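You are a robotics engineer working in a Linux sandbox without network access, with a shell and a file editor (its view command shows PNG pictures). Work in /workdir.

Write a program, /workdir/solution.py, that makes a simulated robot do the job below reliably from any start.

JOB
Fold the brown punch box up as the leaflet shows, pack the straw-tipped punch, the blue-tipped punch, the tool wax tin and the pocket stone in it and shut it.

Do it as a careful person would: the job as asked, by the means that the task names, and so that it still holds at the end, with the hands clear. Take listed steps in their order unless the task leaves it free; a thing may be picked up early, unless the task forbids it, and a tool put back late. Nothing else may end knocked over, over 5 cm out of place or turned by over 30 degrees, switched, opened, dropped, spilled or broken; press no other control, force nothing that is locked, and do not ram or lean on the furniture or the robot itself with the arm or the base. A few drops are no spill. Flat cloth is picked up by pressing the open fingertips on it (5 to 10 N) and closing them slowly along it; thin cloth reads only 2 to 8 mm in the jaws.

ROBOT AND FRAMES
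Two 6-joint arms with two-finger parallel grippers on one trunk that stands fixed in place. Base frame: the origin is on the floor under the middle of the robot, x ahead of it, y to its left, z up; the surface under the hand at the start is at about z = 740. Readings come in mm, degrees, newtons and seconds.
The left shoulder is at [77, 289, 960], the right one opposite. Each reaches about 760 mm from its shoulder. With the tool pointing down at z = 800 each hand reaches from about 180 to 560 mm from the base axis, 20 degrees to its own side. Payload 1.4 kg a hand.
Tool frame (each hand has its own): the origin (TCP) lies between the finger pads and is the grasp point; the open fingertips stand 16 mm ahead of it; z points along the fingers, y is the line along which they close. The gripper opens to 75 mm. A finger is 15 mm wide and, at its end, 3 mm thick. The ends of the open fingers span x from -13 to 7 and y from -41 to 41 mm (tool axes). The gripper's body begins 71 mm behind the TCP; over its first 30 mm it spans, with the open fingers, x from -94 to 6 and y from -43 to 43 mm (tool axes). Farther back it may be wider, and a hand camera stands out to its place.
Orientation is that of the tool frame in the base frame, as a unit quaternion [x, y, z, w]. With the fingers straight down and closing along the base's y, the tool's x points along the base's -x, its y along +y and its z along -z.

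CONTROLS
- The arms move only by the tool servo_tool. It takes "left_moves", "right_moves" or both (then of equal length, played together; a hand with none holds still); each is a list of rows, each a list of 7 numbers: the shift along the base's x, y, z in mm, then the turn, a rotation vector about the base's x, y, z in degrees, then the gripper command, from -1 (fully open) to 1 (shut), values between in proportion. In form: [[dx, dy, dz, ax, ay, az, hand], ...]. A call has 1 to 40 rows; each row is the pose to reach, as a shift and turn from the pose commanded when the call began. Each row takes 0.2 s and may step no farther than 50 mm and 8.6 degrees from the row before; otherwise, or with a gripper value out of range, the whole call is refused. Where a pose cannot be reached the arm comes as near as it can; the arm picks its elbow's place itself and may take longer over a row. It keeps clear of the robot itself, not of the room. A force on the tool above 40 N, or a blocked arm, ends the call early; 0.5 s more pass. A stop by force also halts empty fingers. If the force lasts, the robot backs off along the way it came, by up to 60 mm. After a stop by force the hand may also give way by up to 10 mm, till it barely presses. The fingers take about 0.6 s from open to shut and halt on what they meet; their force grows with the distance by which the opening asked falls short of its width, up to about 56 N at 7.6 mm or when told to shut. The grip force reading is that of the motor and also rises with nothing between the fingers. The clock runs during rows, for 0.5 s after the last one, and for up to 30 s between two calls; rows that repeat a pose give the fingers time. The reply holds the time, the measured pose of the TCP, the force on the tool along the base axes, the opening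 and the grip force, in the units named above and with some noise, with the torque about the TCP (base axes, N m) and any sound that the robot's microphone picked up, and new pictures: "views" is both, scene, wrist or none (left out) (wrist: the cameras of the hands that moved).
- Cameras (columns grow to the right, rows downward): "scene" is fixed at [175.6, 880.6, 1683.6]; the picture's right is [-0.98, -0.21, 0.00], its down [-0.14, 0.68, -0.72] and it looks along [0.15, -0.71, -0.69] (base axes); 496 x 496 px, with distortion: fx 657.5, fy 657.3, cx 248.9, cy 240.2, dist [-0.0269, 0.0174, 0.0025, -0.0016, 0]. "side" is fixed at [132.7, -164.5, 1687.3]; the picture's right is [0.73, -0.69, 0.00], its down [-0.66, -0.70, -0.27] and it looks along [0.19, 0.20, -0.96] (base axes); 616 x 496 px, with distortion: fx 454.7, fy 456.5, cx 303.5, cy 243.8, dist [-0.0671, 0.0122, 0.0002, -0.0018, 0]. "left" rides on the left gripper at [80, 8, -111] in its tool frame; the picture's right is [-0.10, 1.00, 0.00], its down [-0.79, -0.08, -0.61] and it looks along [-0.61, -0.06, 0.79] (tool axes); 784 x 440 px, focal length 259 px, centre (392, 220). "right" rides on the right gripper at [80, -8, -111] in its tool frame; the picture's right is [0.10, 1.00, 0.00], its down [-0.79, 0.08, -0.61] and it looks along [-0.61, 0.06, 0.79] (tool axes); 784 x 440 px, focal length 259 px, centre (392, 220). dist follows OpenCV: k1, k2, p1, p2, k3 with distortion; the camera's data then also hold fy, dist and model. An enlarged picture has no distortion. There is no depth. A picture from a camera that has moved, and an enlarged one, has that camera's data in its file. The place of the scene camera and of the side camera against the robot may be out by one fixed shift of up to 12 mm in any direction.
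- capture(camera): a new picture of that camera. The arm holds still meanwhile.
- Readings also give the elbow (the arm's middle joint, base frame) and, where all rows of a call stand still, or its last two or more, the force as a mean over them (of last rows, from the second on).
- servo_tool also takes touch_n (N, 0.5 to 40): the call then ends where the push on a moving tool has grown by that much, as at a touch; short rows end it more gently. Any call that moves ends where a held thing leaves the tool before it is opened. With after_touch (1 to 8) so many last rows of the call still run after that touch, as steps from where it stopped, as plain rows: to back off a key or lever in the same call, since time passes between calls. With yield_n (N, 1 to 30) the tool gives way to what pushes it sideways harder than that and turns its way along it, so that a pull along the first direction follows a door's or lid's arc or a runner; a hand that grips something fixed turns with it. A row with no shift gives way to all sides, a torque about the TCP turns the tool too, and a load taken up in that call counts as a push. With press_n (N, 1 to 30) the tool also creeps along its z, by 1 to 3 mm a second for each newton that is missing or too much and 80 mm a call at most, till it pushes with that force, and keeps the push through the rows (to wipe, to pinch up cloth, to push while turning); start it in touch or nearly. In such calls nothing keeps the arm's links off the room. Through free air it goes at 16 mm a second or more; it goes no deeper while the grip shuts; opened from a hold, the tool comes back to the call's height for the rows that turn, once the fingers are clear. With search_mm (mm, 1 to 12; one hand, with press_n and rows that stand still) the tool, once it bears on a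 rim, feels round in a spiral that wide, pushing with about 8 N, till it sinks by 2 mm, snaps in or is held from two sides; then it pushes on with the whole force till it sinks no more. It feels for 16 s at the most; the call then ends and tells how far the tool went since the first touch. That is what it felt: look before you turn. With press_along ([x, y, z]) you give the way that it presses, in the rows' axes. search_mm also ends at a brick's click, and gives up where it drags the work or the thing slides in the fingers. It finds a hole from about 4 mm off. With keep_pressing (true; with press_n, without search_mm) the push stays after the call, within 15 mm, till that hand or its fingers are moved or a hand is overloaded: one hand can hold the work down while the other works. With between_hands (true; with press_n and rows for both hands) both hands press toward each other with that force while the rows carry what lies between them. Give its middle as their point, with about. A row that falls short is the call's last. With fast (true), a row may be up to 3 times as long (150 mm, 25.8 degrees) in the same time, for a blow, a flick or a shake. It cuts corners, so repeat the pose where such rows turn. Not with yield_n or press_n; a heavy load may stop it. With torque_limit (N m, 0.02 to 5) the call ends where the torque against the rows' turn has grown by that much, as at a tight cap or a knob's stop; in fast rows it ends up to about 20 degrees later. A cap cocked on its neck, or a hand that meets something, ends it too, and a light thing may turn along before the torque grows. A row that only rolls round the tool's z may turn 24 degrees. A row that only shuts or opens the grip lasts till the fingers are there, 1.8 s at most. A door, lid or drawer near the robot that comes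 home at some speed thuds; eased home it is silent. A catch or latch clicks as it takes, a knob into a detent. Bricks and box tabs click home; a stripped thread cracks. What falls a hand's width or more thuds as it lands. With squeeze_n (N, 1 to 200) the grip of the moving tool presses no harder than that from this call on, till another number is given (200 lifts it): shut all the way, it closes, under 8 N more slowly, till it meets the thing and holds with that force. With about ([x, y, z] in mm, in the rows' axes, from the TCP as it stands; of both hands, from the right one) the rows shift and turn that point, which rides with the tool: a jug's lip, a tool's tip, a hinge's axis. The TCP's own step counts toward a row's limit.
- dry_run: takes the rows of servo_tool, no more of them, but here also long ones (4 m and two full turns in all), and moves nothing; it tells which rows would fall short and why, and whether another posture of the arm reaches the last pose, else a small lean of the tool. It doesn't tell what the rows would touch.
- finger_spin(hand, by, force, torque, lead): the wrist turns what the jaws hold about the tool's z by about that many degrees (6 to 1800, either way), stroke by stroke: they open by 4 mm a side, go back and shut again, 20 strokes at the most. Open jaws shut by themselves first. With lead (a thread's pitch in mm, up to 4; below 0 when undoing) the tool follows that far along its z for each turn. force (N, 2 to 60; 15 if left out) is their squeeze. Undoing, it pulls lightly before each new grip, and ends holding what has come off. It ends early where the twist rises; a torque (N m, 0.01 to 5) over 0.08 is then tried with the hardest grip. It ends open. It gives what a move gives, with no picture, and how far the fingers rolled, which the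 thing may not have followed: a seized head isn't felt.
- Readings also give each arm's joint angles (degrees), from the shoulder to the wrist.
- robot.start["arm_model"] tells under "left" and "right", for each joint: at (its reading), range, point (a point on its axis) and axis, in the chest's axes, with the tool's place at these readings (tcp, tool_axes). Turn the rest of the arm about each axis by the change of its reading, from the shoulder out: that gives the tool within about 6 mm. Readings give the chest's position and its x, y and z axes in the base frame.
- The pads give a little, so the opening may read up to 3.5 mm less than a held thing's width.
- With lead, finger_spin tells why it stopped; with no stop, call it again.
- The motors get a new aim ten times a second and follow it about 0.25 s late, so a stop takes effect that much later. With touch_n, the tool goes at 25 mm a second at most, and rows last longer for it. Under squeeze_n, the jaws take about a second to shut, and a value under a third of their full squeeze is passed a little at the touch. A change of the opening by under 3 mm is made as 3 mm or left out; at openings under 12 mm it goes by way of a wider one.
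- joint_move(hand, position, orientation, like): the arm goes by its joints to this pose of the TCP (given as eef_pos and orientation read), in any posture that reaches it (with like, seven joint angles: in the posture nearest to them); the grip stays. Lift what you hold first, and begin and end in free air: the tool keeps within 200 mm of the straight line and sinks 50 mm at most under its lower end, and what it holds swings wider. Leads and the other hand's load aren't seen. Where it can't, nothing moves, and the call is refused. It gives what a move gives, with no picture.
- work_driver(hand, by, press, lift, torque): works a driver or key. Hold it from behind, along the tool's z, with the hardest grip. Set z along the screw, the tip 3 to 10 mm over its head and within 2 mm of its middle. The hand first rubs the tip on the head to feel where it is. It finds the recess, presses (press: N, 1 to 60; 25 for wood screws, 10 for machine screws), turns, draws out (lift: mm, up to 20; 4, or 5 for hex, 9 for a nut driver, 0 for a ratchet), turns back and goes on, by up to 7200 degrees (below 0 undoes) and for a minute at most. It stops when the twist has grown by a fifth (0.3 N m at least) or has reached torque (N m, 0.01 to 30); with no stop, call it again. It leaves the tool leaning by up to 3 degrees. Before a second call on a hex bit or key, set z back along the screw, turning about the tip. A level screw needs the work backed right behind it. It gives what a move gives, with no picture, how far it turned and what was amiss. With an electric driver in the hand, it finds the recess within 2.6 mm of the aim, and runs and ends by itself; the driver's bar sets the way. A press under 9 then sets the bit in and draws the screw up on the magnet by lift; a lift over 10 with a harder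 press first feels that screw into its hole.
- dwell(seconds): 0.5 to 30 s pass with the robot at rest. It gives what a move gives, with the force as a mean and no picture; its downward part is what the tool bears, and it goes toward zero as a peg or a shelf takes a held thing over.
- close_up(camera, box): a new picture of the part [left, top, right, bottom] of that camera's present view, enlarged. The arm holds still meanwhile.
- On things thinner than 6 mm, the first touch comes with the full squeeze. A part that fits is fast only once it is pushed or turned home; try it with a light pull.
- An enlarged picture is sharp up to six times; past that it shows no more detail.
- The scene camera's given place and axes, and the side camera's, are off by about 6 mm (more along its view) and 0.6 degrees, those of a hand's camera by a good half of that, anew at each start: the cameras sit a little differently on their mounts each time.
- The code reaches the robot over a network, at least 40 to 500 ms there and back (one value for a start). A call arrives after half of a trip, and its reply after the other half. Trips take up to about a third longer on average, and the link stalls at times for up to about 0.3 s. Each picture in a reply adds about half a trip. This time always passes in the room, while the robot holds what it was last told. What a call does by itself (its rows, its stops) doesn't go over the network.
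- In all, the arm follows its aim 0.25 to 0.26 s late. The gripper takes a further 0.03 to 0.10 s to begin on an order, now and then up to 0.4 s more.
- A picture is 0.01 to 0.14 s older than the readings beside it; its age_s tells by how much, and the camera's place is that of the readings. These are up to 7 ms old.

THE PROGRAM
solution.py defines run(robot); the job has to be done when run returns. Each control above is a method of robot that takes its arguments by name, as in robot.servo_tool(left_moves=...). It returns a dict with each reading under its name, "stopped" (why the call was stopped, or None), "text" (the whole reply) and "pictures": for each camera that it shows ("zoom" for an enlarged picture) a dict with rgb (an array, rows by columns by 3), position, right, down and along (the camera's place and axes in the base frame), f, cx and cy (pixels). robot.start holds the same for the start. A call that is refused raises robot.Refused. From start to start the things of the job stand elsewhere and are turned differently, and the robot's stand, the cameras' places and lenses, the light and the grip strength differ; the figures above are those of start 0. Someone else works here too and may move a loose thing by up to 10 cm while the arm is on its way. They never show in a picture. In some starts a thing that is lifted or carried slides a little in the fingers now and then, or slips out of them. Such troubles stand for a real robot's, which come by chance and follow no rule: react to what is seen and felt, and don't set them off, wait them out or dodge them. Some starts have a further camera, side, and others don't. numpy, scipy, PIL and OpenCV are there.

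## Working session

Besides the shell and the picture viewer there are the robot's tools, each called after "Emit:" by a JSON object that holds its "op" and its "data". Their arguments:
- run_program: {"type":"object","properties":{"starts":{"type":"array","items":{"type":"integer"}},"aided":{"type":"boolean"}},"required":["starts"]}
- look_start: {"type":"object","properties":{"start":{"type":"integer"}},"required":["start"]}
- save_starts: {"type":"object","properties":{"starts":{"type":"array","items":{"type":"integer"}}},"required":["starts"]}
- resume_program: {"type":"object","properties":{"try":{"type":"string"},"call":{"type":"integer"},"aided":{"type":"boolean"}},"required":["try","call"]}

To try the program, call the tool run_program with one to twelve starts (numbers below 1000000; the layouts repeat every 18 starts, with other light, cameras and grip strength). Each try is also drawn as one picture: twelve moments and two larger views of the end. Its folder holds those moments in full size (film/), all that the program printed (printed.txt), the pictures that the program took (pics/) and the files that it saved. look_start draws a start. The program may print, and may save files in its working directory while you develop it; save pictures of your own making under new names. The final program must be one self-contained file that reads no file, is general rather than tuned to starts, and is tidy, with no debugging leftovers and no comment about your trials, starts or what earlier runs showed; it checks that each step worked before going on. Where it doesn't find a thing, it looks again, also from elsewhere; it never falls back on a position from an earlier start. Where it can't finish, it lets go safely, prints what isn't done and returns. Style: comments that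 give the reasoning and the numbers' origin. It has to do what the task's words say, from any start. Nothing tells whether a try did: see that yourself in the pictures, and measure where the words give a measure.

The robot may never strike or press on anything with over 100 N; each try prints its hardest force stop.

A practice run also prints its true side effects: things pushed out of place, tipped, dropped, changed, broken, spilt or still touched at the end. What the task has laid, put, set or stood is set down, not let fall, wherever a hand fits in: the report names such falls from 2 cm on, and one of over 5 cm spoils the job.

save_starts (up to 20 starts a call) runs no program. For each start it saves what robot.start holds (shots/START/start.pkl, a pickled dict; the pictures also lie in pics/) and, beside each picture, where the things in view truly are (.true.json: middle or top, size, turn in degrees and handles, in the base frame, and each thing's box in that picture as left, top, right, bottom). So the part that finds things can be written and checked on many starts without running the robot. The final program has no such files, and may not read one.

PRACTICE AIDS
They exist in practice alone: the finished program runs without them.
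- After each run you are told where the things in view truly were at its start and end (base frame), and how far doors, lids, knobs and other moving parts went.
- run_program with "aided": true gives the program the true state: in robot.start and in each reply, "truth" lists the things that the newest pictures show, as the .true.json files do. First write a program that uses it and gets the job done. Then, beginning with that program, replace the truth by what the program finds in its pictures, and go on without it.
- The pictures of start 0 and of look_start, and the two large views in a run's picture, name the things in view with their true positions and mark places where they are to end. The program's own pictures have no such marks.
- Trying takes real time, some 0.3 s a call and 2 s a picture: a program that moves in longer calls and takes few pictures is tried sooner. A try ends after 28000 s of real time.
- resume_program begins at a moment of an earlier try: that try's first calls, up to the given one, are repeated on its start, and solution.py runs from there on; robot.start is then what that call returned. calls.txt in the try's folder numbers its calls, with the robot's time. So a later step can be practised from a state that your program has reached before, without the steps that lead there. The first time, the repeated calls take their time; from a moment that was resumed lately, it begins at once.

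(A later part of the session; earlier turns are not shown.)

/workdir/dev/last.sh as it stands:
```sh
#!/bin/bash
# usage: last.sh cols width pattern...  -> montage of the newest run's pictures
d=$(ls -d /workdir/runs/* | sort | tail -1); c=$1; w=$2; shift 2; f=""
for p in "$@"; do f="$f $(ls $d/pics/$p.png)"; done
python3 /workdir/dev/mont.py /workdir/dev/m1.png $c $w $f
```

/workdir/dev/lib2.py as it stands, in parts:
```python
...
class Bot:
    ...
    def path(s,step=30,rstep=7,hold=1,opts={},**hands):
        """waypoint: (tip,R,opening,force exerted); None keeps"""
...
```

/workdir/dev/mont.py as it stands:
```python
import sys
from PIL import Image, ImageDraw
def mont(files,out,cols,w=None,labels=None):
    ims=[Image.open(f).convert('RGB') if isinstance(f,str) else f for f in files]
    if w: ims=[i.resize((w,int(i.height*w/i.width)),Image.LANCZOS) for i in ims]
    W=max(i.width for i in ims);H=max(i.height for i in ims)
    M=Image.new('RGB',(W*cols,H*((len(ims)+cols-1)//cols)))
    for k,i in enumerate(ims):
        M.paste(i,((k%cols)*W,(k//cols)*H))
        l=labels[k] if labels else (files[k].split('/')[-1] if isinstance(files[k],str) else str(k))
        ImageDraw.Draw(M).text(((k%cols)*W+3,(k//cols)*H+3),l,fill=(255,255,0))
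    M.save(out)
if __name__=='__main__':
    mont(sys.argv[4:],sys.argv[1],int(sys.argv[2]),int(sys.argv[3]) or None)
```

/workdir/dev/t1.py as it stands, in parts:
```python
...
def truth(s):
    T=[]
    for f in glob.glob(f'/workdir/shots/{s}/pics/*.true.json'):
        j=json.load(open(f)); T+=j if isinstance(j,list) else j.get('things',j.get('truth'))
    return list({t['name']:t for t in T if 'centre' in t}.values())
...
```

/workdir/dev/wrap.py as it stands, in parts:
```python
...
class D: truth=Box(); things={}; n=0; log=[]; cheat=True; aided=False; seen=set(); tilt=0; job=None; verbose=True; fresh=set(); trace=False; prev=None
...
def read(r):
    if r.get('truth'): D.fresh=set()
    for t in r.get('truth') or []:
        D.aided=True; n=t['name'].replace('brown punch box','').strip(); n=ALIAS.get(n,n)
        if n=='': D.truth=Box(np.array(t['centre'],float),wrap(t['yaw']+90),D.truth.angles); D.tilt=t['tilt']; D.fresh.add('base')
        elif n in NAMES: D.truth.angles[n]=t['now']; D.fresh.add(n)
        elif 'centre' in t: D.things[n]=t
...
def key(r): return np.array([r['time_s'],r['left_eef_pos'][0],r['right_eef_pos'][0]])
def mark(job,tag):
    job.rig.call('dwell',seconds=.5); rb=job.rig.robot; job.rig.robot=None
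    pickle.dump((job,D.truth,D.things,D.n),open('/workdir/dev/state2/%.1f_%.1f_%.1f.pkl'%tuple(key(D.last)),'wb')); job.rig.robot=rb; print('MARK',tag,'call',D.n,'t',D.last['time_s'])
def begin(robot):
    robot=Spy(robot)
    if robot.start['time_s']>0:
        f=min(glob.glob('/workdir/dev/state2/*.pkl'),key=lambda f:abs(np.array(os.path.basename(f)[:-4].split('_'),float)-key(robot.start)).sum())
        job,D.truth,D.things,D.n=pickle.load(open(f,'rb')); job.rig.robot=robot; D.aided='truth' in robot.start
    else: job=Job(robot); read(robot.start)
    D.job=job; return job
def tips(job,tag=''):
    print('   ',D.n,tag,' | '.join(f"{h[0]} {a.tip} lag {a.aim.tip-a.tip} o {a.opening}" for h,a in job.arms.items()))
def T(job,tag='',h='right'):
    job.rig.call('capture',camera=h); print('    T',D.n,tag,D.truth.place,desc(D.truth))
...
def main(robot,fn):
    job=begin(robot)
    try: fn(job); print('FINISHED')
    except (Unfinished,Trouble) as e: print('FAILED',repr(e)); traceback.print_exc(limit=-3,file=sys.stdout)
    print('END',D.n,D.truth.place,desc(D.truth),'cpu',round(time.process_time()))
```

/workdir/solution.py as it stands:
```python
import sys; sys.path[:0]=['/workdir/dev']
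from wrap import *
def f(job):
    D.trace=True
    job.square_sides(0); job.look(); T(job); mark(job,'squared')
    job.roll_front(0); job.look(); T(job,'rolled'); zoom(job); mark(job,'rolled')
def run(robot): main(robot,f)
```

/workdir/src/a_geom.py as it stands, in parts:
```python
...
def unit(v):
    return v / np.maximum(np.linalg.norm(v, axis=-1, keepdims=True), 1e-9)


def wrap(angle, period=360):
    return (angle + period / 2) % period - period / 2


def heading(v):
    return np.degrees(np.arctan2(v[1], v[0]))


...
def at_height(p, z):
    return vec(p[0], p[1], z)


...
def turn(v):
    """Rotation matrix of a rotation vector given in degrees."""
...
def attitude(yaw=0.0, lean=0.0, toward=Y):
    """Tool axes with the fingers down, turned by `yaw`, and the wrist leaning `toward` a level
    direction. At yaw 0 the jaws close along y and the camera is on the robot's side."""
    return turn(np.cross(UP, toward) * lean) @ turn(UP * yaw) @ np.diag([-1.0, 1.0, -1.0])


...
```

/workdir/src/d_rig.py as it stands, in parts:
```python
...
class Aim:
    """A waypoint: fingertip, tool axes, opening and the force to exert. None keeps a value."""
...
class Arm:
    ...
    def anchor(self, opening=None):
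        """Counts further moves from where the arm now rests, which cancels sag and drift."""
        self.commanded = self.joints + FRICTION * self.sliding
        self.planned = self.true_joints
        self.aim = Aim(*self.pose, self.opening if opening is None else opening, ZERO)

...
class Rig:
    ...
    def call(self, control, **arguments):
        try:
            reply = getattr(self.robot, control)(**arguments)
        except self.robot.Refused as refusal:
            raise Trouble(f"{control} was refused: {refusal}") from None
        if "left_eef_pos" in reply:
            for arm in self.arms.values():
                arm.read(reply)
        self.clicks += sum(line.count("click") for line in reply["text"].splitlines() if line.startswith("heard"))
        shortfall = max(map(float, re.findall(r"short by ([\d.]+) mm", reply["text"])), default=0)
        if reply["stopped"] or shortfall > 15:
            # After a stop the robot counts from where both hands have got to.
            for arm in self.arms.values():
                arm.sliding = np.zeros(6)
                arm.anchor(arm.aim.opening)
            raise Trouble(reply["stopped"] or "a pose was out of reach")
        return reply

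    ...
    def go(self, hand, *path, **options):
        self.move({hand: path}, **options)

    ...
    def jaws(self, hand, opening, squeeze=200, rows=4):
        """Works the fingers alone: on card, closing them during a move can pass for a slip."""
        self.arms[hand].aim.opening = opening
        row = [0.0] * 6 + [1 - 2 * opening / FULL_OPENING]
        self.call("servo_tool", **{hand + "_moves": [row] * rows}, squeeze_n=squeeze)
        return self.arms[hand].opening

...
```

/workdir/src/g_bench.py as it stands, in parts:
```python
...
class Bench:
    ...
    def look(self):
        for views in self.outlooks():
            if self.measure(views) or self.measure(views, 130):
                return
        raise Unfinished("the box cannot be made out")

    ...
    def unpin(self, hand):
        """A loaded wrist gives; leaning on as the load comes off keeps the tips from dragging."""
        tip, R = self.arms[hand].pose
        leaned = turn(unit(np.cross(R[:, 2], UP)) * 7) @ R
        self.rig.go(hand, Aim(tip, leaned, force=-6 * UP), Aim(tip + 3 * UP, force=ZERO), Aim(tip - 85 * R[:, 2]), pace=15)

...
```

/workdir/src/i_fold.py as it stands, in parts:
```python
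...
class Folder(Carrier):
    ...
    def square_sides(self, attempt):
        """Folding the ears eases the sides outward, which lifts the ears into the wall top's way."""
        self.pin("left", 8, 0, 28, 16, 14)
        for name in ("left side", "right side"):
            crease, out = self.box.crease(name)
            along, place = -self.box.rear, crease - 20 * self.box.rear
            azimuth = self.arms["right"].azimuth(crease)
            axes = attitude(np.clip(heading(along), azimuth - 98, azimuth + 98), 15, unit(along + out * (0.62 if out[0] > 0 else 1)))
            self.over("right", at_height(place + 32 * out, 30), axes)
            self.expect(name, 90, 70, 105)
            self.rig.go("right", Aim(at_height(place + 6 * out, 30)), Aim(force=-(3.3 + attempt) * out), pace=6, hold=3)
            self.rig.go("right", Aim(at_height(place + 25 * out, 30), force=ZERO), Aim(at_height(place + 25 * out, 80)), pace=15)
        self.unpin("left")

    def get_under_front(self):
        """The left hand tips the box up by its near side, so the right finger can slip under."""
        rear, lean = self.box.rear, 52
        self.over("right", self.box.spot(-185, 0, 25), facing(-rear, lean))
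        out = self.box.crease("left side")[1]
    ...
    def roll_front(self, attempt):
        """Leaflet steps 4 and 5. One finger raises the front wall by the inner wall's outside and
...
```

Emit:
{"op": "resume_program", "data": {"try": "060_start13", "call": 288, "aided": true}}

```text
start 13: the program ran to its end; ended at 620 s after 87 calls; force stops 0; side effects: punch box front is still touched; punch box inner is still touched; picture: runs/062_start13/film.png
truly, at the start (base frame, mm): brown punch box middle [360.0, -50.0, 741.0], turned -93.0 degrees; straw-tipped punch middle [471.0, 128.0, 749.0], turned -31.0 degrees; brown punch box inside top [361.0, -50.0, 743.0], turned -93.0 degrees; blue-tipped punch middle [395.0, 243.0, 748.0], turned -146.0 degrees; tool wax tin middle [406.0, -231.0, 749.0], turned -53.0 degrees; pocket stone middle [499.0, -212.0, 748.0], turned -100.0 degrees; brown punch box right side middle [354.0, -149.0, 741.0], turned to -0.0 degrees (shut 90.0, open 0.0); brown punch box left front ear middle [276.0, 54.0, 741.0], turned to -0.0 degrees (shut 90.0, open 0.0); brown punch box left side middle [365.0, 49.0, 741.0], turned to -0.0 degrees (shut 90.0, open 0.0); brown punch box right back ear middle [440.0, -154.0, 741.0], turned to 0.0 degrees (shut 90.0, open 0.0); brown punch box right front ear middle [265.0, -144.0, 741.0], turned to -0.0 degrees (shut 90.0, open 0.0); brown punch box left back ear middle [451.0, 44.0, 741.0], turned to 0.0 degrees (shut 90.0, open 0.0); brown punch box front wall middle [273.0, -45.0, 741.0], turned to -0.0 degrees (shut 90.0, open 0.0); brown punch box back wall middle [446.0, -55.0, 741.0], turned to -0.0 degrees (shut 90.0, open 0.0); brown punch box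 wall top middle [247.0, -44.0, 741.0], turned to -0.0 degrees (shut 90.0, open 0.0); brown punch box inner wall middle [222.0, -42.0, 741.0], turned to -0.0 degrees (shut 90.0, open 0.0)
truly, at the end (base frame, mm): brown punch box middle [385.0, -34.0, 742.0], turned 0.0 degrees; straw-tipped punch middle [527.0, 249.0, 749.0], turned -91.0 degrees; brown punch box inside top [385.0, -33.0, 743.0], turned 0.0 degrees; blue-tipped punch middle [398.0, 330.0, 748.0], turned 179.0 degrees; tool wax tin middle [328.0, -313.0, 749.0], turned -52.0 degrees; pocket stone middle [509.0, -222.0, 748.0], turned -90.0 degrees; brown punch box front wall middle [385.0, -99.0, 764.0], turned to 89.9 degrees (shut 90.0, open 0.0); brown punch box inner wall middle [385.0, -92.0, 766.0], turned to 107.4 degrees (shut 90.0, open 0.0); brown punch box wall top middle [385.0, -95.0, 788.0], turned to 72.8 degrees (shut 90.0, open 0.0); brown punch box left front ear middle [337.0, -95.0, 764.0], turned to 89.6 degrees (shut 90.0, open 0.0); brown punch box right front ear middle [433.0, -95.0, 764.0], turned to 89.6 degrees (shut 90.0, open 0.0); brown punch box left back ear middle [334.0, 25.0, 764.0], turned to 93.8 degrees (shut 90.0, open 0.0); brown punch box left side middle [309.0, -34.0, 764.0], turned to 90.0 degrees (shut 90.0, open 0.0); brown punch box right back ear middle [436.0, 27.0, 764.0], turned to 88.1 degrees (shut 90.0, open 0.0); brown punch box back wall middle [385.0, 52.0, 742.0], turned to -0.0 degrees (shut 90.0, open 0.0); brown punch box right side middle [462.0, -34.0, 764.0], turned to 90.0 degrees (shut 90.0, open 0.0)
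truly, parts that move: brown punch box right side turns from 90 (shut) to 0 (open) degrees: -0 at the start, -0 to 92 on the way, 90 at the end; brown punch box left front ear turns from 90 (shut) to 0 (open) degrees: -0 at the start, -0 to 90.1 on the way, 89.6 at the end; brown punch box left side turns from 90 (shut) to 0 (open) degrees: -0 at the start, -0 to 92.1 on the way, 90 at the end; brown punch box right back ear turns from 90 (shut) to 0 (open) degrees: 0 at the start, 0 to 88.7 on the way, 88.1 at the end; brown punch box right front ear turns from 90 (shut) to 0 (open) degrees: -0 at the start, -0 to 90.4 on the way, 89.6 at the end; brown punch box left back ear turns from 90 (shut) to 0 (open) degrees: 0 at the start, 0 to 94.5 on the way, 93.8 at the end; brown punch box front wall turns from 90 (shut) to 0 (open) degrees: -0 at the start, -0.1 to 90.6 on the way, 89.9 at the end; brown punch box back wall turns from 90 (shut) to 0 (open) degrees: -0 at the start, -0.4 to 2 on the way, -0 at the end
    ~ 290 over 44 [385. -53.  89.] ls=82 lfe=83 lbe=94 rs=81 rfe=82 rbe=89
  295 pin/glance ok n236 0.94 d[-2.4  1.3  0.7] ls=82+4 lfe=83-7
    ~ 303 square_sides 154  ls=92
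    ~ 309 square_sides 154  rs=92
  !! 310 servo_tool ['the left forearm leant on something, up to 8 N'] None
  !! 312 servo_tool ['the left forearm leant on something, up to 7 N'] None
  319 f/look ok n654 0.89 d[-2.1  0.2  0.7] ls=92+4 lfe=83-6 rs=92+0
    T 320  [385. -53.  89.] ls=92 lfe=83 lbe=94 rs=92 rfe=82 rbe=89
MARK squared call 321 t 556.7
  328 pinch/glance ok n229 0.93 d[-3.6  0.8  0.6] ls=92+7 lfe=83-8
    ~ 332 pinch 190 [388. -54.  90.] 
    ~ 334 get_under_front 166 [383. -53.  89.] 
    ~ 338 get_under_front 168 [385. -53.  89.] fw=5 wt=3 iw=2 bw=-0
    ~ 342 let_go 196  fw=2
    ~ 346 over 44 [386. -50.  89.] 
  347 pin/glance ok n209 0.80 d[-1.4 -0.5  1.7] fw=2+5 lfe=83-4
    ~ 349 pin 176  fw=5
    ~ 351 scoop 45  fw=33 wt=9 iw=8 ls=89 rs=88
    ~ 353 roll_front 189  fw=90 wt=7 iw=6 lfe=90 rs=87 rfe=90
    ~ 355 roll_front 191  wt=75 iw=12 rs=89
    ~ 357 roll_front 195  wt=96
    ~ 359 roll_front 195  wt=98 iw=33
    ~ 361 roll_front 195  iw=41
    ~ 365 roll_front 197 [385. -46.  90.] iw=43
    ~ 367 roll_front 199 [387. -30.  90.] wt=72 iw=109
    ~ 371 roll_front 203 [385. -34.  90.] wt=70
  !! 374 servo_tool [] stopped in row 3 (right hand): the held thing left the tool; the commanded pose is now the measured one
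    ~ 375 roll_front 203  wt=73
FAILED Trouble('stopped in row 3 (right hand): the held thing left the tool; the commanded pose is now the measured one')
Traceback (most recent call last):
  File "/workdir/src/i_fold.py", line 203, in roll_front
    rig.jaws(hand, opening, rows=3)
    ~~~~~~~~^^^^^^^^^^^^^^^^^^^^^^^
  File "/workdir/src/d_rig.py", line 272, in jaws
    self.call("servo_tool", **{hand + "_moves": [row] * rows}, squeeze_n=squeeze)
    ~~~~~~~~~^^^^^^^^^^^^^^^^^^^^^^^^^^^^^^^^^^^^^^^^^^^^^^^^^^^^^^^^^^^^^^^^^^^^
  File "/workdir/src/d_rig.py", line 187, in call
    raise Trouble(reply["stopped"] or "a pose was out of reach")
a_geom.Trouble: stopped in row 3 (right hand): the held thing left the tool; the commanded pose is now the measured one
END 375 [385. -34.  90.] fw=90 wt=73 iw=108 ls=90 lfe=90 lbe=94 rs=90 rfe=90 rbe=88 cpu 4
```

```bash
cd /workdir; sed -n 305,316p runs/062_start13/calls.txt | cut -c1-150; ls runs/062_start13/pics | grep png | tr '\n' ' '
```

```text
305 538.1 s capture
306 541.1 s servo_tool
307 541.2 s capture
308 543.8 s servo_tool
309 544.0 s capture
310 546.0 s servo_tool
311 546.1 s capture
312 549.7 s servo_tool
313 549.8 s capture
314 553.1 s servo_tool
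315 553.2 s capture
316 554.3 s servo_tool
332_side.png 334_side.png 336_side.png 337_left.png 339_side.png 341_side.png 343_side.png 345_side.png 347_side.png 349_side.png 351_side.png 354_side.png 356_side.png 358_side.png 360_side.png 361_left.png 362_right.png 363_right.png 366_side.png 368_side.png 370_side.png 371_left.png 373_side.png 375_side.png 377_side.png 380_side.png 382_side.png 384_side.png 386_side.png 388_side.png 390_side.png 391_left.png 393_side.png 395_side.png 397_side.png 399_side.png 401_side.png 403_side.png 405_side.png 408_side.png 410_side.png 412_side.png 414_side.png 416_side.png 418_side.png 420_side.png 
```

```bash
cd /workdir; dev/last.sh 2 760 341_side 351_side 403_side 410_side
```

```text
(no output)
```

View /workdir/dev/m1.png

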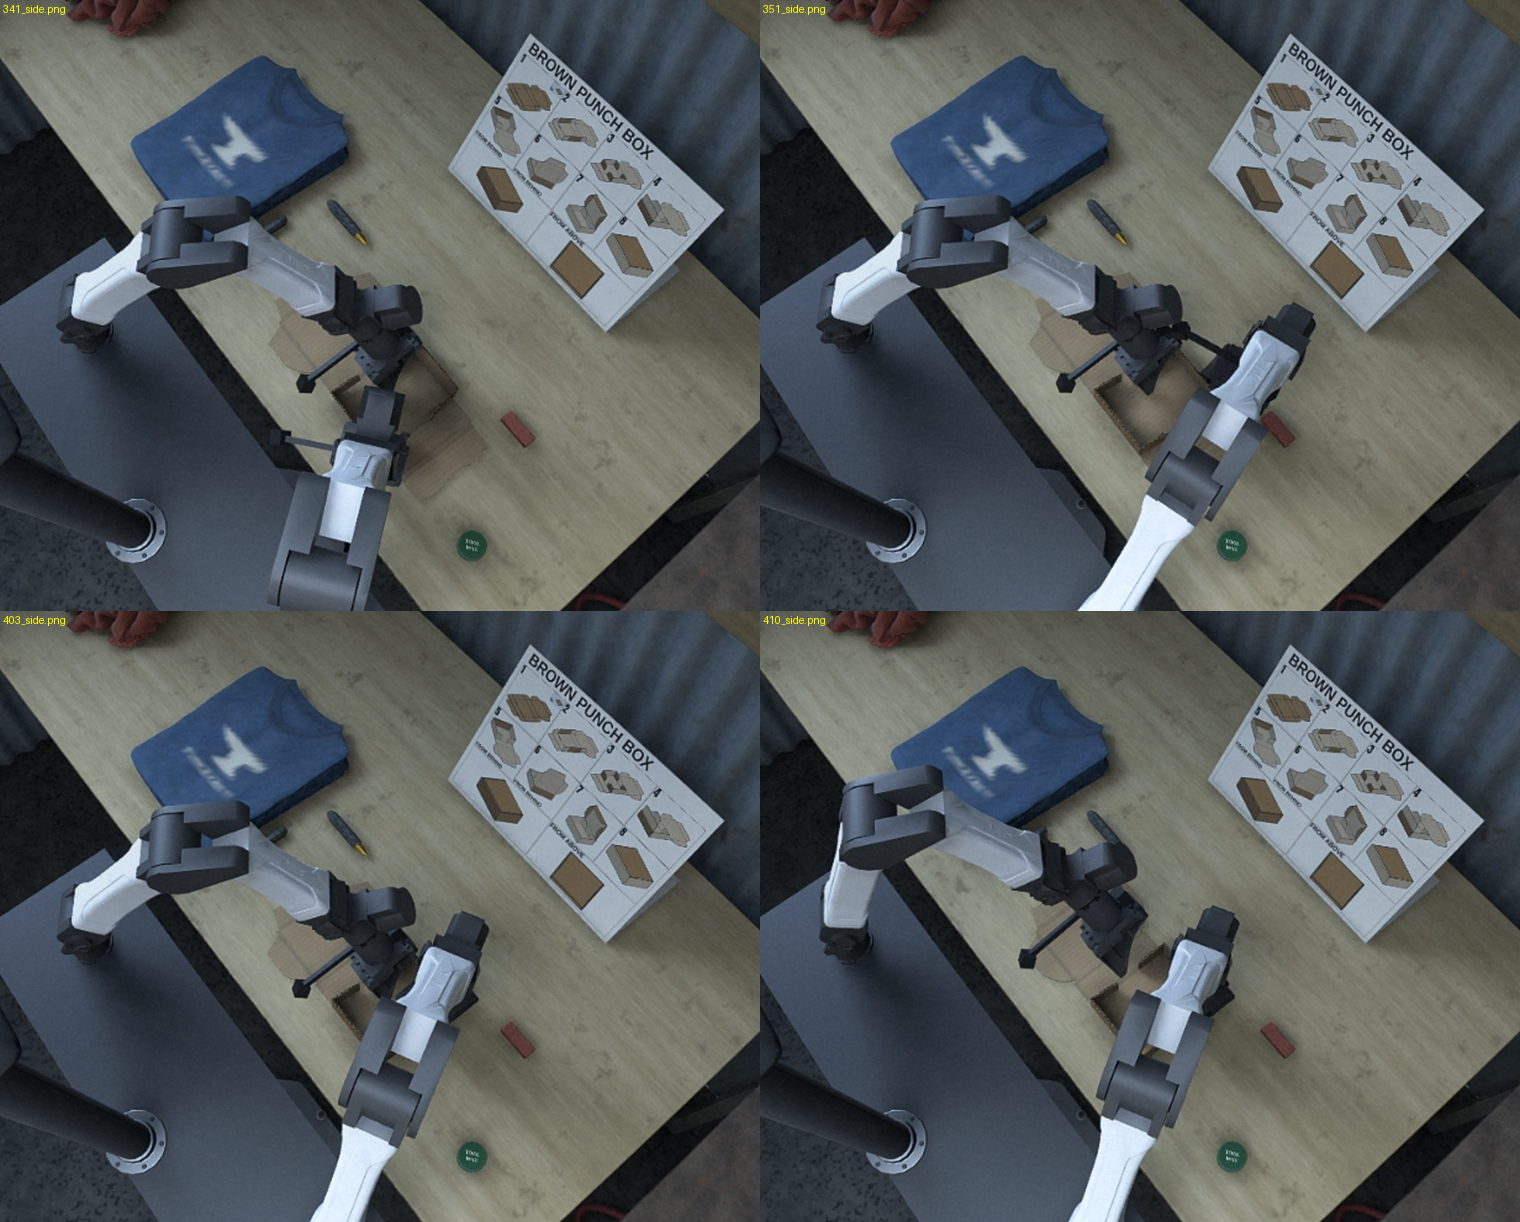

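```bash
cd /workdir; for d in runs/041_start13 runs/042_start13 runs/043_start13; do echo == $d; tail -n +3 $d/solution.py | head -24 | cut -c1-260; cut -c1-170 $d/printed.txt | tail -32; done
```

```text
== runs/041_start13
def run(robot):
    b=Bot(robot); B=b.box
    front2(b); b.mark('front')
  !! 220 capture ['taken']
  T 220 down (32, 12, 39, 7) box [386. -50.] yaw 90 tilt 0 ls=90 rs=90 lfe=90 rfe=93 lbe=79 rbe=81 fw=90 wt=95 iw=11
220  r [385.6 -94.5  33. ] lag [ 0.4 -1.9  3. ] F [-1.6 -2.6  4.3] o 39.4
  !! 222 capture ['taken']
  T 222 down (28, 4, 36, 9) box [386. -50.] yaw 90 tilt 0 ls=90 rs=90 lfe=90 rfe=91 lbe=79 rbe=81 fw=91 wt=98 iw=23
222  r [386.4 -95.1  27. ] lag [-0.4 -2.4  2.2] F [-0.9 -2.4  7.3] o 36.8
  !! 224 capture ['taken']
  T 224 down (24, 0, 36, 9) box [386. -50.] yaw 90 tilt 0 ls=90 rs=90 lfe=90 rfe=90 lbe=79 rbe=81 fw=90 wt=98 iw=38
224  r [387.1 -95.6  18. ] lag [-1.1 -1.9  6. ] F [-0.2 -2.8  4.6] o 35.5
  !! 227 capture ['taken']
  T 227 unpinned box [386. -48.] yaw 90 tilt 0 ls=90 rs=90 lfe=90 rfe=90 lbe=78 rbe=81 fw=90 wt=98 iw=39
  !! 229 capture ['taken']
  T 229 shut box [386. -31.] yaw 90 tilt 1 ls=88 rs=88 lfe=90 rfe=90 lbe=78 rbe=81 fw=90 wt=73 iw=108 bw=-1
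229  r [387.8 -92.6  19. ] lag [-0.6 -2.6 -1.1] F [1.  0.5 1.2] o 8.6
['chest axes', 'chest position', 'pictures', 'stopped', 'text', 'time_s', 'truth']
  !! 231 capture ['taken']
  T 231 shut box [386. -31.] yaw 90 tilt 1 ls=88 rs=88 lfe=90 rfe=90 lbe=78 rbe=81 fw=90 wt=73 iw=108 bw=-1
  !! 233 capture ['taken']
  T 233 pressed box [386. -31.] yaw 90 tilt 1 ls=88 rs=88 lfe=90 rfe=90 lbe=78 rbe=81 fw=90 wt=73 iw=108
233  r [387.8 -93.   18.2] lag [-0.7 -2.3 -0.3] F [ 1.3  1.2 12. ] o 8.6
  !! 236 capture ['taken']
  T 236 released box [386. -40.] yaw 90 tilt 0 ls=88 rs=88 lfe=89 rfe=89 lbe=78 rbe=81 fw=87 wt=69 iw=79
  !! 238 capture ['taken']
  T 238 free box [385. -28.] yaw 90 tilt 0 ls=88 rs=88 lfe=86 rfe=86 lbe=78 rbe=80 fw=52 wt=57 iw=61
  !! 240 capture ['taken']
  T 240 top8 box [385. -28.] yaw 90 tilt 0 ls=90 rs=90 lfe=88 rfe=87 lbe=78 rbe=80 fw=53 wt=58 iw=64
  !! 242 capture ['taken']
  T 242 top18 box [385. -28.] yaw 90 tilt 0 ls=90 rs=90 lfe=88 rfe=88 lbe=78 rbe=80 fw=53 wt=58 iw=64
242  r [386.3 -87.3  46.4] lag [-1.4  0.2  3.1] F [-1.2  0.4 15.7] o 0.0
  !! 244 capture ['taken']
  T 244 free box [385. -28.] yaw 90 tilt 0 ls=90 rs=90 lfe=88 rfe=88 lbe=78 rbe=80 fw=52 wt=57 iw=62
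MARK front call 245
== runs/042_start13
def run(robot):
    b=Bot(robot); B=b.box
    print(B)
    for g in (1,1,1,.2,.2,.2):
        r=b.call('servo_tool',right_moves=[[0,0,0,0,0,0,g]]*2,squeeze_n=200); b.cap('right',f"g {g} o {r['right_opening']}")
    print(r['text'])
    import json
    for t in b.r.capture(camera='right')['truth']:
        if 'box' in t['name']: print(json.dumps(t))
left_orientation: [0.028, 0.947, -0.319, 0.018]
left_wrist_force: [1.4, -0.6, -0.8]
left_mean force: [1.09, -0.84, -0.76]
left_torque: [0.03, 0.0, 0.03]
left_opening: 0.0
left_gripper_force: 39.0
left_joint angles: [29.5, 37.5, 0.0, 99.9, 21.3, 58.8, 32.1]
left_elbow: [217.1, 211.2, 1169.1]
right_eef_pos: [386.3, -87.3, 769.4]
right_orientation: [0.021, 0.999, 0.019, -0.019]
right_wrist_force: [-1.3, -0.6, 1.0]
right_mean force: [-0.91, -1.15, 1.61]
right_torque: [0.06, 0.06, 0.04]
right_opening: 29.8
right_gripper_force: 0.9
right_joint angles: [28.5, 47.3, 0.0, 87.8, 45.7, 87.1, 30.9]
right_elbow: [247.9, -198.1, 1138.9]
right joints allow a turn about the tool's z of: [80.0, -40.0]
chest position: [0.1, -0.0, 959.8]
chest axes: [[1.0, 0.0, 0.0], [0.0, 1.0, 0.0], [0.0, 0.0, 1.0]]
{"name": "brown punch box", "centre": [389.0, -33.0, 741.0], "size": [153.0, 128.0, 3.0], "yaw": 0.0, "tilt": 0, "foot_top_z": [740.0, 743.0]}
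{"name": "brown punch box inside", "top": [389.0, -32.0, 743.0], "size": [126.0, 91.0], "yaw": 0.0}
{"name": "brown punch box inner wall", "centre": [389.0, -82.0, 770.0], "handles": [[389.0, -75.0, 758.0]], "moves": "turns", "axis": [-1.0, -0.01, 0.0], "pivot": [389.0,
{"name": "brown punch box front wall", "centre": [389.0, -99.0, 764.0], "moves": "turns", "axis": [-1.0, -0.01, 0.0], "pivot": [389.0, -98.0, 741.0], "now": 86.9, "shut_o
{"name": "brown punch box wall top", "centre": [389.0, -97.0, 788.0], "moves": "turns", "axis": [-1.0, -0.01, 0.0], "pivot": [389.0, -100.0, 786.0], "now": 71.7, "shut_op
{"name": "brown punch box left front ear", "centre": [341.0, -95.0, 764.0], "handles": [[364.0, -95.0, 755.0]], "moves": "turns", "axis": [0.0, 0.0, 1.0], "pivot": [313.0
{"name": "brown punch box right front ear", "centre": [437.0, -94.0, 764.0], "handles": [[415.0, -95.0, 760.0]], "moves": "turns", "axis": [0.0, 0.0, -1.0], "pivot": [466
{"name": "brown punch box left back ear", "centre": [337.0, 32.0, 764.0], "handles": [[356.0, 36.0, 755.0]], "moves": "turns", "axis": [0.0, 0.0, -1.0], "pivot": [312.0, 
{"name": "brown punch box right back ear", "centre": [440.0, 32.0, 764.0], "handles": [[421.0, 35.0, 760.0]], "moves": "turns", "axis": [0.0, 0.0, 1.0], "pivot": [465.0, 
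{"name": "brown punch box left side", "centre": [313.0, -34.0, 764.0], "moves": "turns", "axis": [-0.01, 1.0, 0.0], "pivot": [313.0, -34.0, 741.0], "now": 90.0, "shut_ope
{"name": "brown punch box right side", "centre": [466.0, -33.0, 764.0], "moves": "turns", "axis": [0.01, -1.0, 0.0], "pivot": [466.0, -33.0, 741.0], "now": 90.1, "shut_op
{"name": "brown punch box back wall", "centre": [389.0, 53.0, 742.0], "moves": "turns", "axis": [1.0, 0.01, 0.0], "pivot": [389.0, 31.0, 741.0], "now": 0.0, "shut_open": 
== runs/043_start13
def run(robot):
    print([l for l in robot.start['text'].split('\n') if not l.startswith(('left_','right_','chest'))])
    b=Bot(robot); B=b.box; h='right'
    for g in HS: b.qc[g]=b.qd[g]=b.q(g)
    b.go(h,(b.aim(h)[0]+60*UP,)); b.cap(h,'free')
    b.go(h,(B.at('',-59,0,70),None,0)); b.go(h,(B.at('',-59,0,50),),step=8)
    for F in (3,6,10,15,20):
        b.go(h,(None,None,None,-F*UP),hold=3,step=8); b.cap(h,f'top{F}'); b.show('',[h])
    b.go(h,(None,None,None,Z),(B.at('',-59,0,100),)); b.cap(h,'free')
    b.go(h,(B.at('',-10,0,70),att(0,0)));b.cap(h,'view')
    b.call('close_up',camera='right',box=[250,100,450,212])
    b.mark('front')
['time_s: 425.1', "right joints allow a turn about the tool's z of: [90.0, -60.0]"]
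  T 237 free box [389. -29.] yaw 90 tilt 0 ls=90 rs=90 lfe=90 rfe=86 lbe=78 rbe=81 fw=90 wt=70 iw=107
  T 241 top3 box [389. -29.] yaw 90 tilt 0 ls=90 rs=90 lfe=90 rfe=86 lbe=78 rbe=81 fw=90 wt=70 iw=107
241  r [388.8 -91.1  50.1] lag [0.2 3.1 1.4] F [-2.4 -1.8 -0.2] o 0.0
  T 243 top6 box [389. -29.] yaw 90 tilt 0 ls=90 rs=90 lfe=90 rfe=86 lbe=78 rbe=81 fw=90 wt=70 iw=107
243  r [389.4 -90.9  49.3] lag [-0.5  2.9  2.2] F [-1.5 -0.5  3.1] o 0.0
  T 245 top10 box [389. -29.] yaw 90 tilt 0 ls=90 rs=90 lfe=90 rfe=86 lbe=78 rbe=81 fw=90 wt=71 iw=107
245  r [389.6 -91.3  48.8] lag [-0.7  3.3  2.7] F [1.6 0.8 8.4] o 0.0
  T 247 top15 box [389. -29.] yaw 90 tilt 0 ls=90 rs=90 lfe=90 rfe=86 lbe=78 rbe=81 fw=90 wt=71 iw=106
247  r [389.4 -91.4  48.3] lag [-0.5  3.3  3.2] F [ 1.2 -0.5 12.4] o 0.0
  T 249 top20 box [389. -29.] yaw 90 tilt 0 ls=90 rs=90 lfe=90 rfe=86 lbe=78 rbe=81 fw=90 wt=71 iw=106
249  r [389.4 -91.5  47.9] lag [-0.4  3.5  3.6] F [-0.9 -0.6 16.2] o 0.0
  T 251 free box [389. -29.] yaw 90 tilt 0 ls=90 rs=90 lfe=90 rfe=86 lbe=78 rbe=81 fw=90 wt=71 iw=106
  T 253 view box [389. -29.] yaw 90 tilt 0 ls=90 rs=90 lfe=90 rfe=86 lbe=78 rbe=81 fw=90 wt=71 iw=106
MARK front call 255
```

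```bash
cd /workdir; for d in runs/044_start13 runs/045_start13 runs/046_start13; do echo == $d; tail -n +3 $d/solution.py | head -24 | cut -c1-300; cut -c1-170 $d/printed.txt | tail -32; done
```

```text
== runs/044_start13
def run(robot):
    b=Bot(robot); B=b.box; h='right'
    for g in HS: b.qc[g]=b.qd[g]=b.q(g); b.F[g]=Z
    b.grip[h]=0
    def grip(o,n=3,**k):
        b.call('servo_tool',right_moves=[[0,0,0,0,0,0,1-2*o/75]]*n,**k); b.grip[h]=o; b.cap(h,f"ask {o} o {b.last['right_opening']} gf {b.last['right_gripper_force']} z {b.tip(h)[0][2]-740:.1f} F {b.force(h)} {B.a['front wall']:.1f}")
    b.go(h,(None,None,None,-14*UP),hold=3); b.cap(h,'down')
    for o in (4,7,10,13,9,13,17,30): grip(o)
    b.go(h,(None,None,None,Z)); b.go(h,(b.aim(h)[0]+60*UP,)); b.cap(h,'free')
    b.mark('front')
  T 237 down box [386. -31.] yaw 90 tilt 1 ls=88 rs=88 lfe=90 rfe=90 lbe=78 rbe=81 fw=90 wt=73 iw=108 bw=-1
  T 239 ask 4 o 8.6 gf 54.3 z 17.8 F [ 0.3  0.  14.9] 90.0 box [386. -31.] yaw 90 tilt 1 ls=88 rs=88 lfe=90 rfe=90 lbe=78 rbe=81 fw=90 wt=73 iw=108 bw=-1
  T 241 ask 7 o 9.0 gf 19.8 z 17.7 F [ 0.8  0.6 12.8] 89.8 box [386. -31.] yaw 90 tilt 1 ls=88 rs=88 lfe=90 rfe=90 lbe=78 rbe=81 fw=90 wt=73 iw=107
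  T 243 ask 10 o 10.2 gf 6.1 z 2.9 F [-0.3 -0.7  7.5] 89.8 box [385. -36.] yaw 90 tilt 0 ls=89 rs=89 lfe=90 rfe=90 lbe=78 rbe=80 fw=90 wt=70 iw=109
  T 245 ask 13 o 13.4 gf 0.1 z 2.9 F [-0.3  0.6  8.8] 89.8 box [385. -36.] yaw 90 tilt 0 ls=89 rs=89 lfe=90 rfe=90 lbe=78 rbe=80 fw=90 wt=70 iw=109
  T 247 ask 9 o 9.3 gf 3.6 z 4.8 F [-4.6 -2.4  1. ] 89.7 box [384. -37.] yaw 90 tilt 0 ls=89 rs=89 lfe=90 rfe=90 lbe=78 rbe=80 fw=90 wt=78 iw=102
  T 249 ask 13 o 13.4 gf 0.0 z 4.4 F [0.6 0.6 0.6] 89.5 box [385. -38.] yaw 90 tilt 0 ls=89 rs=89 lfe=90 rfe=90 lbe=78 rbe=80 fw=90 wt=78 iw=101
  T 251 ask 17 o 17.3 gf 0.1 z 4.1 F [-0.1  0.3 -0.5] 89.5 box [385. -38.] yaw 90 tilt 0 ls=89 rs=89 lfe=90 rfe=90 lbe=78 rbe=80 fw=90 wt=78 iw=101
  T 253 ask 30 o 30.4 gf 0.1 z 3.9 F [0.4 0.1 1.2] 89.5 box [385. -38.] yaw 90 tilt 0 ls=89 rs=89 lfe=90 rfe=90 lbe=78 rbe=80 fw=90 wt=78 iw=101
  T 256 free box [385. -38.] yaw 90 tilt 0 ls=89 rs=89 lfe=90 rfe=90 lbe=78 rbe=80 fw=90 wt=78 iw=101
MARK front call 257
== runs/045_start13
def run(robot):
    b=Bot(robot); B=b.box; h='right'
    b.go(h,(B.at('',-59,0,70),None,0)); b.go(h,(B.at('',-58,0,50),),step=8)
    for F in (3,6,10,15,20,26):
        b.go(h,(None,None,None,-F*UP),hold=3,step=8); b.cap(h,f'top{F}'); b.show('',[h])
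    b.go(h,(None,None,None,Z),(B.at('',-59,0,100),)); b.cap(h,'free')
    b.go(h,(B.at('',-10,0,70),att(0,0)));b.cap(h,'view')
    b.call('close_up',camera='right',box=[250,100,450,212])
    b.mark('front')
  T 261 top3 box [385. -38.] yaw 90 tilt 0 ls=89 rs=89 lfe=90 rfe=90 lbe=78 rbe=80 fw=90 wt=78 iw=101
261  r [385.6 -92.6  63.7] lag [ -0.6  -3.4 -12.2] F [1.7 0.4 0.9] o 0.0
  T 263 top6 box [385. -38.] yaw 90 tilt 0 ls=89 rs=89 lfe=90 rfe=90 lbe=78 rbe=80 fw=90 wt=78 iw=101
263  r [386.  -94.   57.3] lag [-1.  -2.  -5.8] F [ 0.6 -0.7  0. ] o 0.0
  T 265 top10 box [385. -38.] yaw 90 tilt 0 ls=89 rs=89 lfe=90 rfe=90 lbe=78 rbe=80 fw=89 wt=80 iw=99
265  r [384.2 -95.7  48.6] lag [ 0.8 -0.3  2.9] F [-0.5 -0.7  1.2] o 0.0
  !! 266 servo_tool ['heard: click, click']
  T 267 top15 box [385. -38.] yaw 90 tilt 0 ls=89 rs=89 lfe=90 rfe=90 lbe=78 rbe=80 fw=89 wt=81 iw=98
267  r [384.5 -96.2  47.9] lag [0.5 0.2 3.6] F [0.5 0.4 7. ] o 0.0
  T 269 top20 box [385. -38.] yaw 90 tilt 0 ls=89 rs=89 lfe=90 rfe=90 lbe=78 rbe=80 fw=89 wt=81 iw=98
269  r [384.6 -96.7  47.2] lag [0.4 0.7 4.3] F [1.1 2.6 8.9] o 0.0
  T 271 top26 box [385. -38.] yaw 90 tilt 0 ls=89 rs=89 lfe=90 rfe=90 lbe=78 rbe=80 fw=89 wt=84 iw=95
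271  r [385.  -96.5  45. ] lag [0.  0.5 6.5] F [ 0.   0.4 15.6] o 0.0
  T 273 free box [385. -38.] yaw 90 tilt 0 ls=89 rs=89 lfe=90 rfe=90 lbe=78 rbe=80 fw=89 wt=84 iw=95
  T 275 view box [385. -38.] yaw 90 tilt 0 ls=89 rs=89 lfe=90 rfe=90 lbe=78 rbe=80 fw=89 wt=84 iw=95
MARK front call 277
== runs/046_start13
def run(robot):
    b=Bot(robot); B=b.box; b.n=271
    b.over('left',P3(385,260,120),att(0))
    holdfront(b); back(b); b.mark('back')
    slide(b,np.array([370,0]),120); b.mark('slid')
  T 288 pry [(9, 199), (13, 199), (16, 199), (19, 199), (22, 198), (29, 179)] F=1.3 box [385. -38.] yaw 90 tilt 0 ls=89 rs=89 lfe=90 rfe=90 lbe=78 rbe=80 fw=90 wt=84 iw=9
  T 290 pried box [385. -38.] yaw 90 tilt 0 ls=89 rs=89 lfe=90 rfe=90 lbe=78 rbe=80 fw=90 wt=84 iw=96 lf=1
MARK pried call 291
  T 295 half box [385. -38.] yaw 90 tilt 0 ls=89 rs=89 lfe=90 rfe=90 lbe=78 rbe=80 fw=90 wt=84 iw=96 bw=-1 lf=1
  T 297 up box [385. -38.] yaw 90 tilt 0 ls=89 rs=89 lfe=90 rfe=90 lbe=78 rbe=80 fw=90 wt=85 iw=96 bw=-1 lf=1
297  l [384.2  14.1  52.8] lag [  0.8  15.7 -15.6] F [-0.3  0.2  1. ] o 0.0
  T 300 free box [385. -38.] yaw 90 tilt 0 ls=89 rs=89 lfe=90 rfe=90 lbe=78 rbe=80 fw=90 wt=85 iw=96 bw=-1 lf=1
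  T 301  box [385. -38.] yaw 90 tilt 0 ls=89 rs=89 lfe=90 rfe=90 lbe=78 rbe=80 fw=90 wt=85 iw=96 bw=-1 lf=1
MARK back call 302
  T 305 slid box [373.  -1.] yaw 120 tilt 0 ls=89 rs=89 lfe=90 rfe=90 lbe=78 rbe=80 fw=90 wt=85 iw=96 lf=1
  T 307 slid box [373.   0.] yaw 120 tilt 0 ls=89 rs=89 lfe=90 rfe=90 lbe=78 rbe=80 fw=90 wt=85 iw=96 lf=1
MARK slid call 309
```

```bash
cd /workdir; python3 - <<'E'
s=open('/workdir/dev/wrap.py').read()
s=s.replace("job.rig.robot=robot; D.aided='truth' in robot.start\n","""job.rig.robot=robot; D.aided='truth' in robot.start
        if abs(np.array(os.path.basename(f)[:-4].split('_'),float)-key(robot.start)).sum()>.5:
            print('NO EXACT STATE',f)
            for a in job.arms.values(): a.read(robot.start); a.sliding*=0; a.anchor()
            job.rig.call('capture',camera='scene'); job.rig.call('capture',camera='right'); job.box=Box(D.truth.centre-job.off,D.truth.yaw,D.truth.angles); job.unsure={}
""")
s+='''
def F(job,tag='',h='right'):
    job.rig.call('capture',camera=h); a=D.truth.angles; arm=job.arms[h]; loc=(arm.tip+job.off*[1,1,0]-D.truth.centre*[1,1,0])@turn(UP*D.truth.yaw)
    print(f"    F {D.n} {tag}: fw {a['front wall']:.1f} wt {a['wall top']:.1f} iw {a['inner wall']:.1f} sum {a['wall top']+a['inner wall']:.1f} box",D.truth.place,'tilt',D.tilt,'tip',loc,'o',arm.opening,'gf',D.last.get(h+'_gripper_force'),'clicks',job.rig.clicks)
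'''
open('/workdir/dev/wrap.py','w').write(s)
s=open('src/i_fold.py').read()
s=s.replace("""            along, place = -self.box.rear, crease - 20 * self.box.rear
            azimuth = self.arms["right"].azimuth(crease)
            axes = attitude(np.clip(heading(along), azimuth - 98, azimuth + 98), 15, unit(along + out * (0.62 if out[0] > 0 else 1)))
""","""            place = crease - 20 * self.box.rear
            # The finger's straight edge or its flat meets the card; the camera keeps off the left wrist.
            axes = attitude(0 if out[0] > 0 else -53, 15, unit(0.7 * out - self.box.rear))
""")
s=s.replace('''        self.unpin("left")
        rig.go(hand, Aim(self.arms[hand].tip, force=-UP))
''','''        self.unpin("left")

    def close_front(self):
        hand, rig = "right", self.rig
        rig.go(hand, Aim(self.arms[hand].tip, force=-UP))
''')
open('src/i_fold.py','w').write(s)
s=open('src/d_rig.py').read()
s=s.replace('''        if reply["stopped"] or shortfall > 15:''','''        if reply["stopped"] or shortfall > 15:''')
s=s.replace('''        self.call("servo_tool", **{hand + "_moves": [row] * rows}, squeeze_n=squeeze)
''','''        try:
            self.call("servo_tool", **{hand + "_moves": [row] * rows}, squeeze_n=squeeze)
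        except Trouble as trouble:
            if "left the tool" not in str(trouble):
                raise
''')
open('src/d_rig.py','w').write(s)
E
cat > solution.py <<'E'
import sys; sys.path[:0]=['/workdir/dev']
from wrap import *
def f(job):
    job.square_sides(0); job.look(); T(job)
    job.roll_front(0); mark(job,'rolled'); F(job,'rolled')
    rig,h=job.rig,'right'; arm=job.arms[h]
    rig.go(h,Aim(arm.tip,force=-UP))
    for sq in (5,10,15,25):
        rig.jaws(h,0,sq,rows=8); F(job,f'sq {sq}')
    rig.jaws(h,16); F(job,'open')
    rig.go(h,Aim(at_height(arm.tip,5),force=ZERO),pace=5); F(job,'low')
    for sq in (4,8,15):
        rig.jaws(h,0,sq,rows=8); F(job,f'sq {sq}')
        rig.jaws(h,16); F(job,'open')
    mark(job,'closed')
def run(robot): main(robot,f)
E
```

```text
(no output)
```

Emit:
{"op": "resume_program", "data": {"try": "060_start13", "call": 288, "aided": true}}

```text
start 13: the program ran to its end; ended at 606 s after 46 calls; force stops 0; side effects: punch box front is still touched; punch box inner is still touched; picture: runs/063_start13/film.png
truly, at the start (base frame, mm): brown punch box middle [360.0, -50.0, 741.0], turned -93.0 degrees; straw-tipped punch middle [471.0, 128.0, 749.0], turned -31.0 degrees; brown punch box inside top [361.0, -50.0, 743.0], turned -93.0 degrees; blue-tipped punch middle [395.0, 243.0, 748.0], turned -146.0 degrees; tool wax tin middle [406.0, -231.0, 749.0], turned -53.0 degrees; pocket stone middle [499.0, -212.0, 748.0], turned -100.0 degrees; brown punch box right side middle [354.0, -149.0, 741.0], turned to -0.0 degrees (shut 90.0, open 0.0); brown punch box left front ear middle [276.0, 54.0, 741.0], turned to -0.0 degrees (shut 90.0, open 0.0); brown punch box left side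 middle [365.0, 49.0, 741.0], turned to -0.0 degrees (shut 90.0, open 0.0); brown punch box right back ear middle [440.0, -154.0, 741.0], turned to 0.0 degrees (shut 90.0, open 0.0); brown punch box right front ear middle [265.0, -144.0, 741.0], turned to -0.0 degrees (shut 90.0, open 0.0); brown punch box left back ear middle [451.0, 44.0, 741.0], turned to 0.0 degrees (shut 90.0, open 0.0); brown punch box front wall middle [273.0, -45.0, 741.0], turned to -0.0 degrees (shut 90.0, open 0.0); brown punch box back wall middle [446.0, -55.0, 741.0], turned to -0.0 degrees (shut 90.0, open 0.0); brown punch box wall top middle [247.0, -44.0, 741.0], turned to -0.0 degrees (shut 90.0, open 0.0); brown punch box inner wall middle [222.0, -42.0, 741.0], turned to -0.0 degrees (shut 90.0, open 0.0)
truly, at the end (base frame, mm): brown punch box middle [386.0, -48.0, 741.0], turned 0.0 degrees; straw-tipped punch middle [527.0, 249.0, 749.0], turned -91.0 degrees; brown punch box inside top [386.0, -46.0, 743.0], turned 0.0 degrees; blue-tipped punch middle [398.0, 330.0, 748.0], turned 179.0 degrees; tool wax tin middle [328.0, -313.0, 749.0], turned -52.0 degrees; pocket stone middle [509.0, -222.0, 748.0], turned -90.0 degrees; brown punch box inner wall middle [385.0, -89.0, 769.0], turned to 38.1 degrees (shut 90.0, open 0.0); brown punch box wall top middle [385.0, -108.0, 786.0], turned to 97.8 degrees (shut 90.0, open 0.0); brown punch box front wall middle [385.0, -112.0, 764.0], turned to 90.5 degrees (shut 90.0, open 0.0); brown punch box right front ear middle [433.0, -109.0, 764.0], turned to 90.0 degrees (shut 90.0, open 0.0); brown punch box left front ear middle [337.0, -108.0, 764.0], turned to 90.0 degrees (shut 90.0, open 0.0); brown punch box left back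 ear middle [335.0, 11.0, 764.0], turned to 94.4 degrees (shut 90.0, open 0.0); brown punch box right side middle [462.0, -48.0, 764.0], turned to 90.0 degrees (shut 90.0, open 0.0); brown punch box left side middle [309.0, -47.0, 764.0], turned to 90.0 degrees (shut 90.0, open 0.0); brown punch box back wall middle [386.0, 39.0, 741.0], turned to 0.0 degrees (shut 90.0, open 0.0); brown punch box right back ear middle [437.0, 13.0, 764.0], turned to 88.7 degrees (shut 90.0, open 0.0)
truly, parts that move: brown punch box right side turns from 90 (shut) to 0 (open) degrees: -0 at the start, -0 to 92 on the way, 90 at the end; brown punch box left front ear turns from 90 (shut) to 0 (open) degrees: -0 at the start, -0 to 90 on the way, 90 at the end; brown punch box left side turns from 90 (shut) to 0 (open) degrees: -0 at the start, -0 to 92.1 on the way, 90 at the end; brown punch box right back ear turns from 90 (shut) to 0 (open) degrees: 0 at the start, 0 to 88.7 on the way, 88.7 at the end; brown punch box right front ear turns from 90 (shut) to 0 (open) degrees: -0 at the start, -0 to 90.5 on the way, 90 at the end; brown punch box left back ear turns from 90 (shut) to 0 (open) degrees: 0 at the start, 0 to 94.5 on the way, 94.4 at the end; brown punch box front wall turns from 90 (shut) to 0 (open) degrees: -0 at the start, -0.1 to 90.6 on the way, 90.5 at the end; brown punch box back wall turns from 90 (shut) to 0 (open) degrees: -0 at the start, -0.2 to 2.2 on the way, 0 at the end
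  291 pin/glance ok n245 0.95 d[-1.4  2.   0.7] lfe=83-7
  307 f/look ok n652 0.89 d[-1.3  0.8  0.7] ls=92+4 lfe=83-6 rs=92+0
    T 308  [385. -53.  89.] ls=92 lfe=83 lbe=94 rs=92 rfe=82 rbe=89
  311 pinch/glance ok n227 0.93 d[-3.5  0.5  0.6] ls=92+7 lfe=83-9 CHEAT
  323 pin/glance ok n207 0.81 d[-1.6 -0.2  1.7] fw=2+4
MARK rolled call 332 t 604.1
    F 333 rolled: fw 90.5 wt 98.1 iw 37.1 sum 135.2 box [386. -48.  89.] tilt 0 tip [-45.1  -3.3  17.6] o 36.5 gf None clicks 0
  !! 334 servo_tool [] stopped in row 5 (right hand): the held thing left the tool; the commanded pose is now the measured one
FAILED Trouble('stopped in row 5 (right hand): the held thing left the tool; the commanded pose is now the measured one')
Traceback (most recent call last):
  File "/workdir/src/d_rig.py", line 240, in go
    self.move({hand: path}, **options)
    ~~~~~~~~~^^^^^^^^^^^^^^^^^^^^^^^^^
  File "/workdir/src/d_rig.py", line 235, in move
    self.call("servo_tool", **moves)
    ~~~~~~~~~^^^^^^^^^^^^^^^^^^^^^^^
  File "/workdir/src/d_rig.py", line 187, in call
    raise Trouble(reply["stopped"] or "a pose was out of reach")
a_geom.Trouble: stopped in row 5 (right hand): the held thing left the tool; the commanded pose is now the measured one
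END 334 [386. -48.  90.] fw=90 wt=98 iw=38 ls=90 lfe=90 lbe=94 rs=90 rfe=90 rbe=89 cpu 4
```

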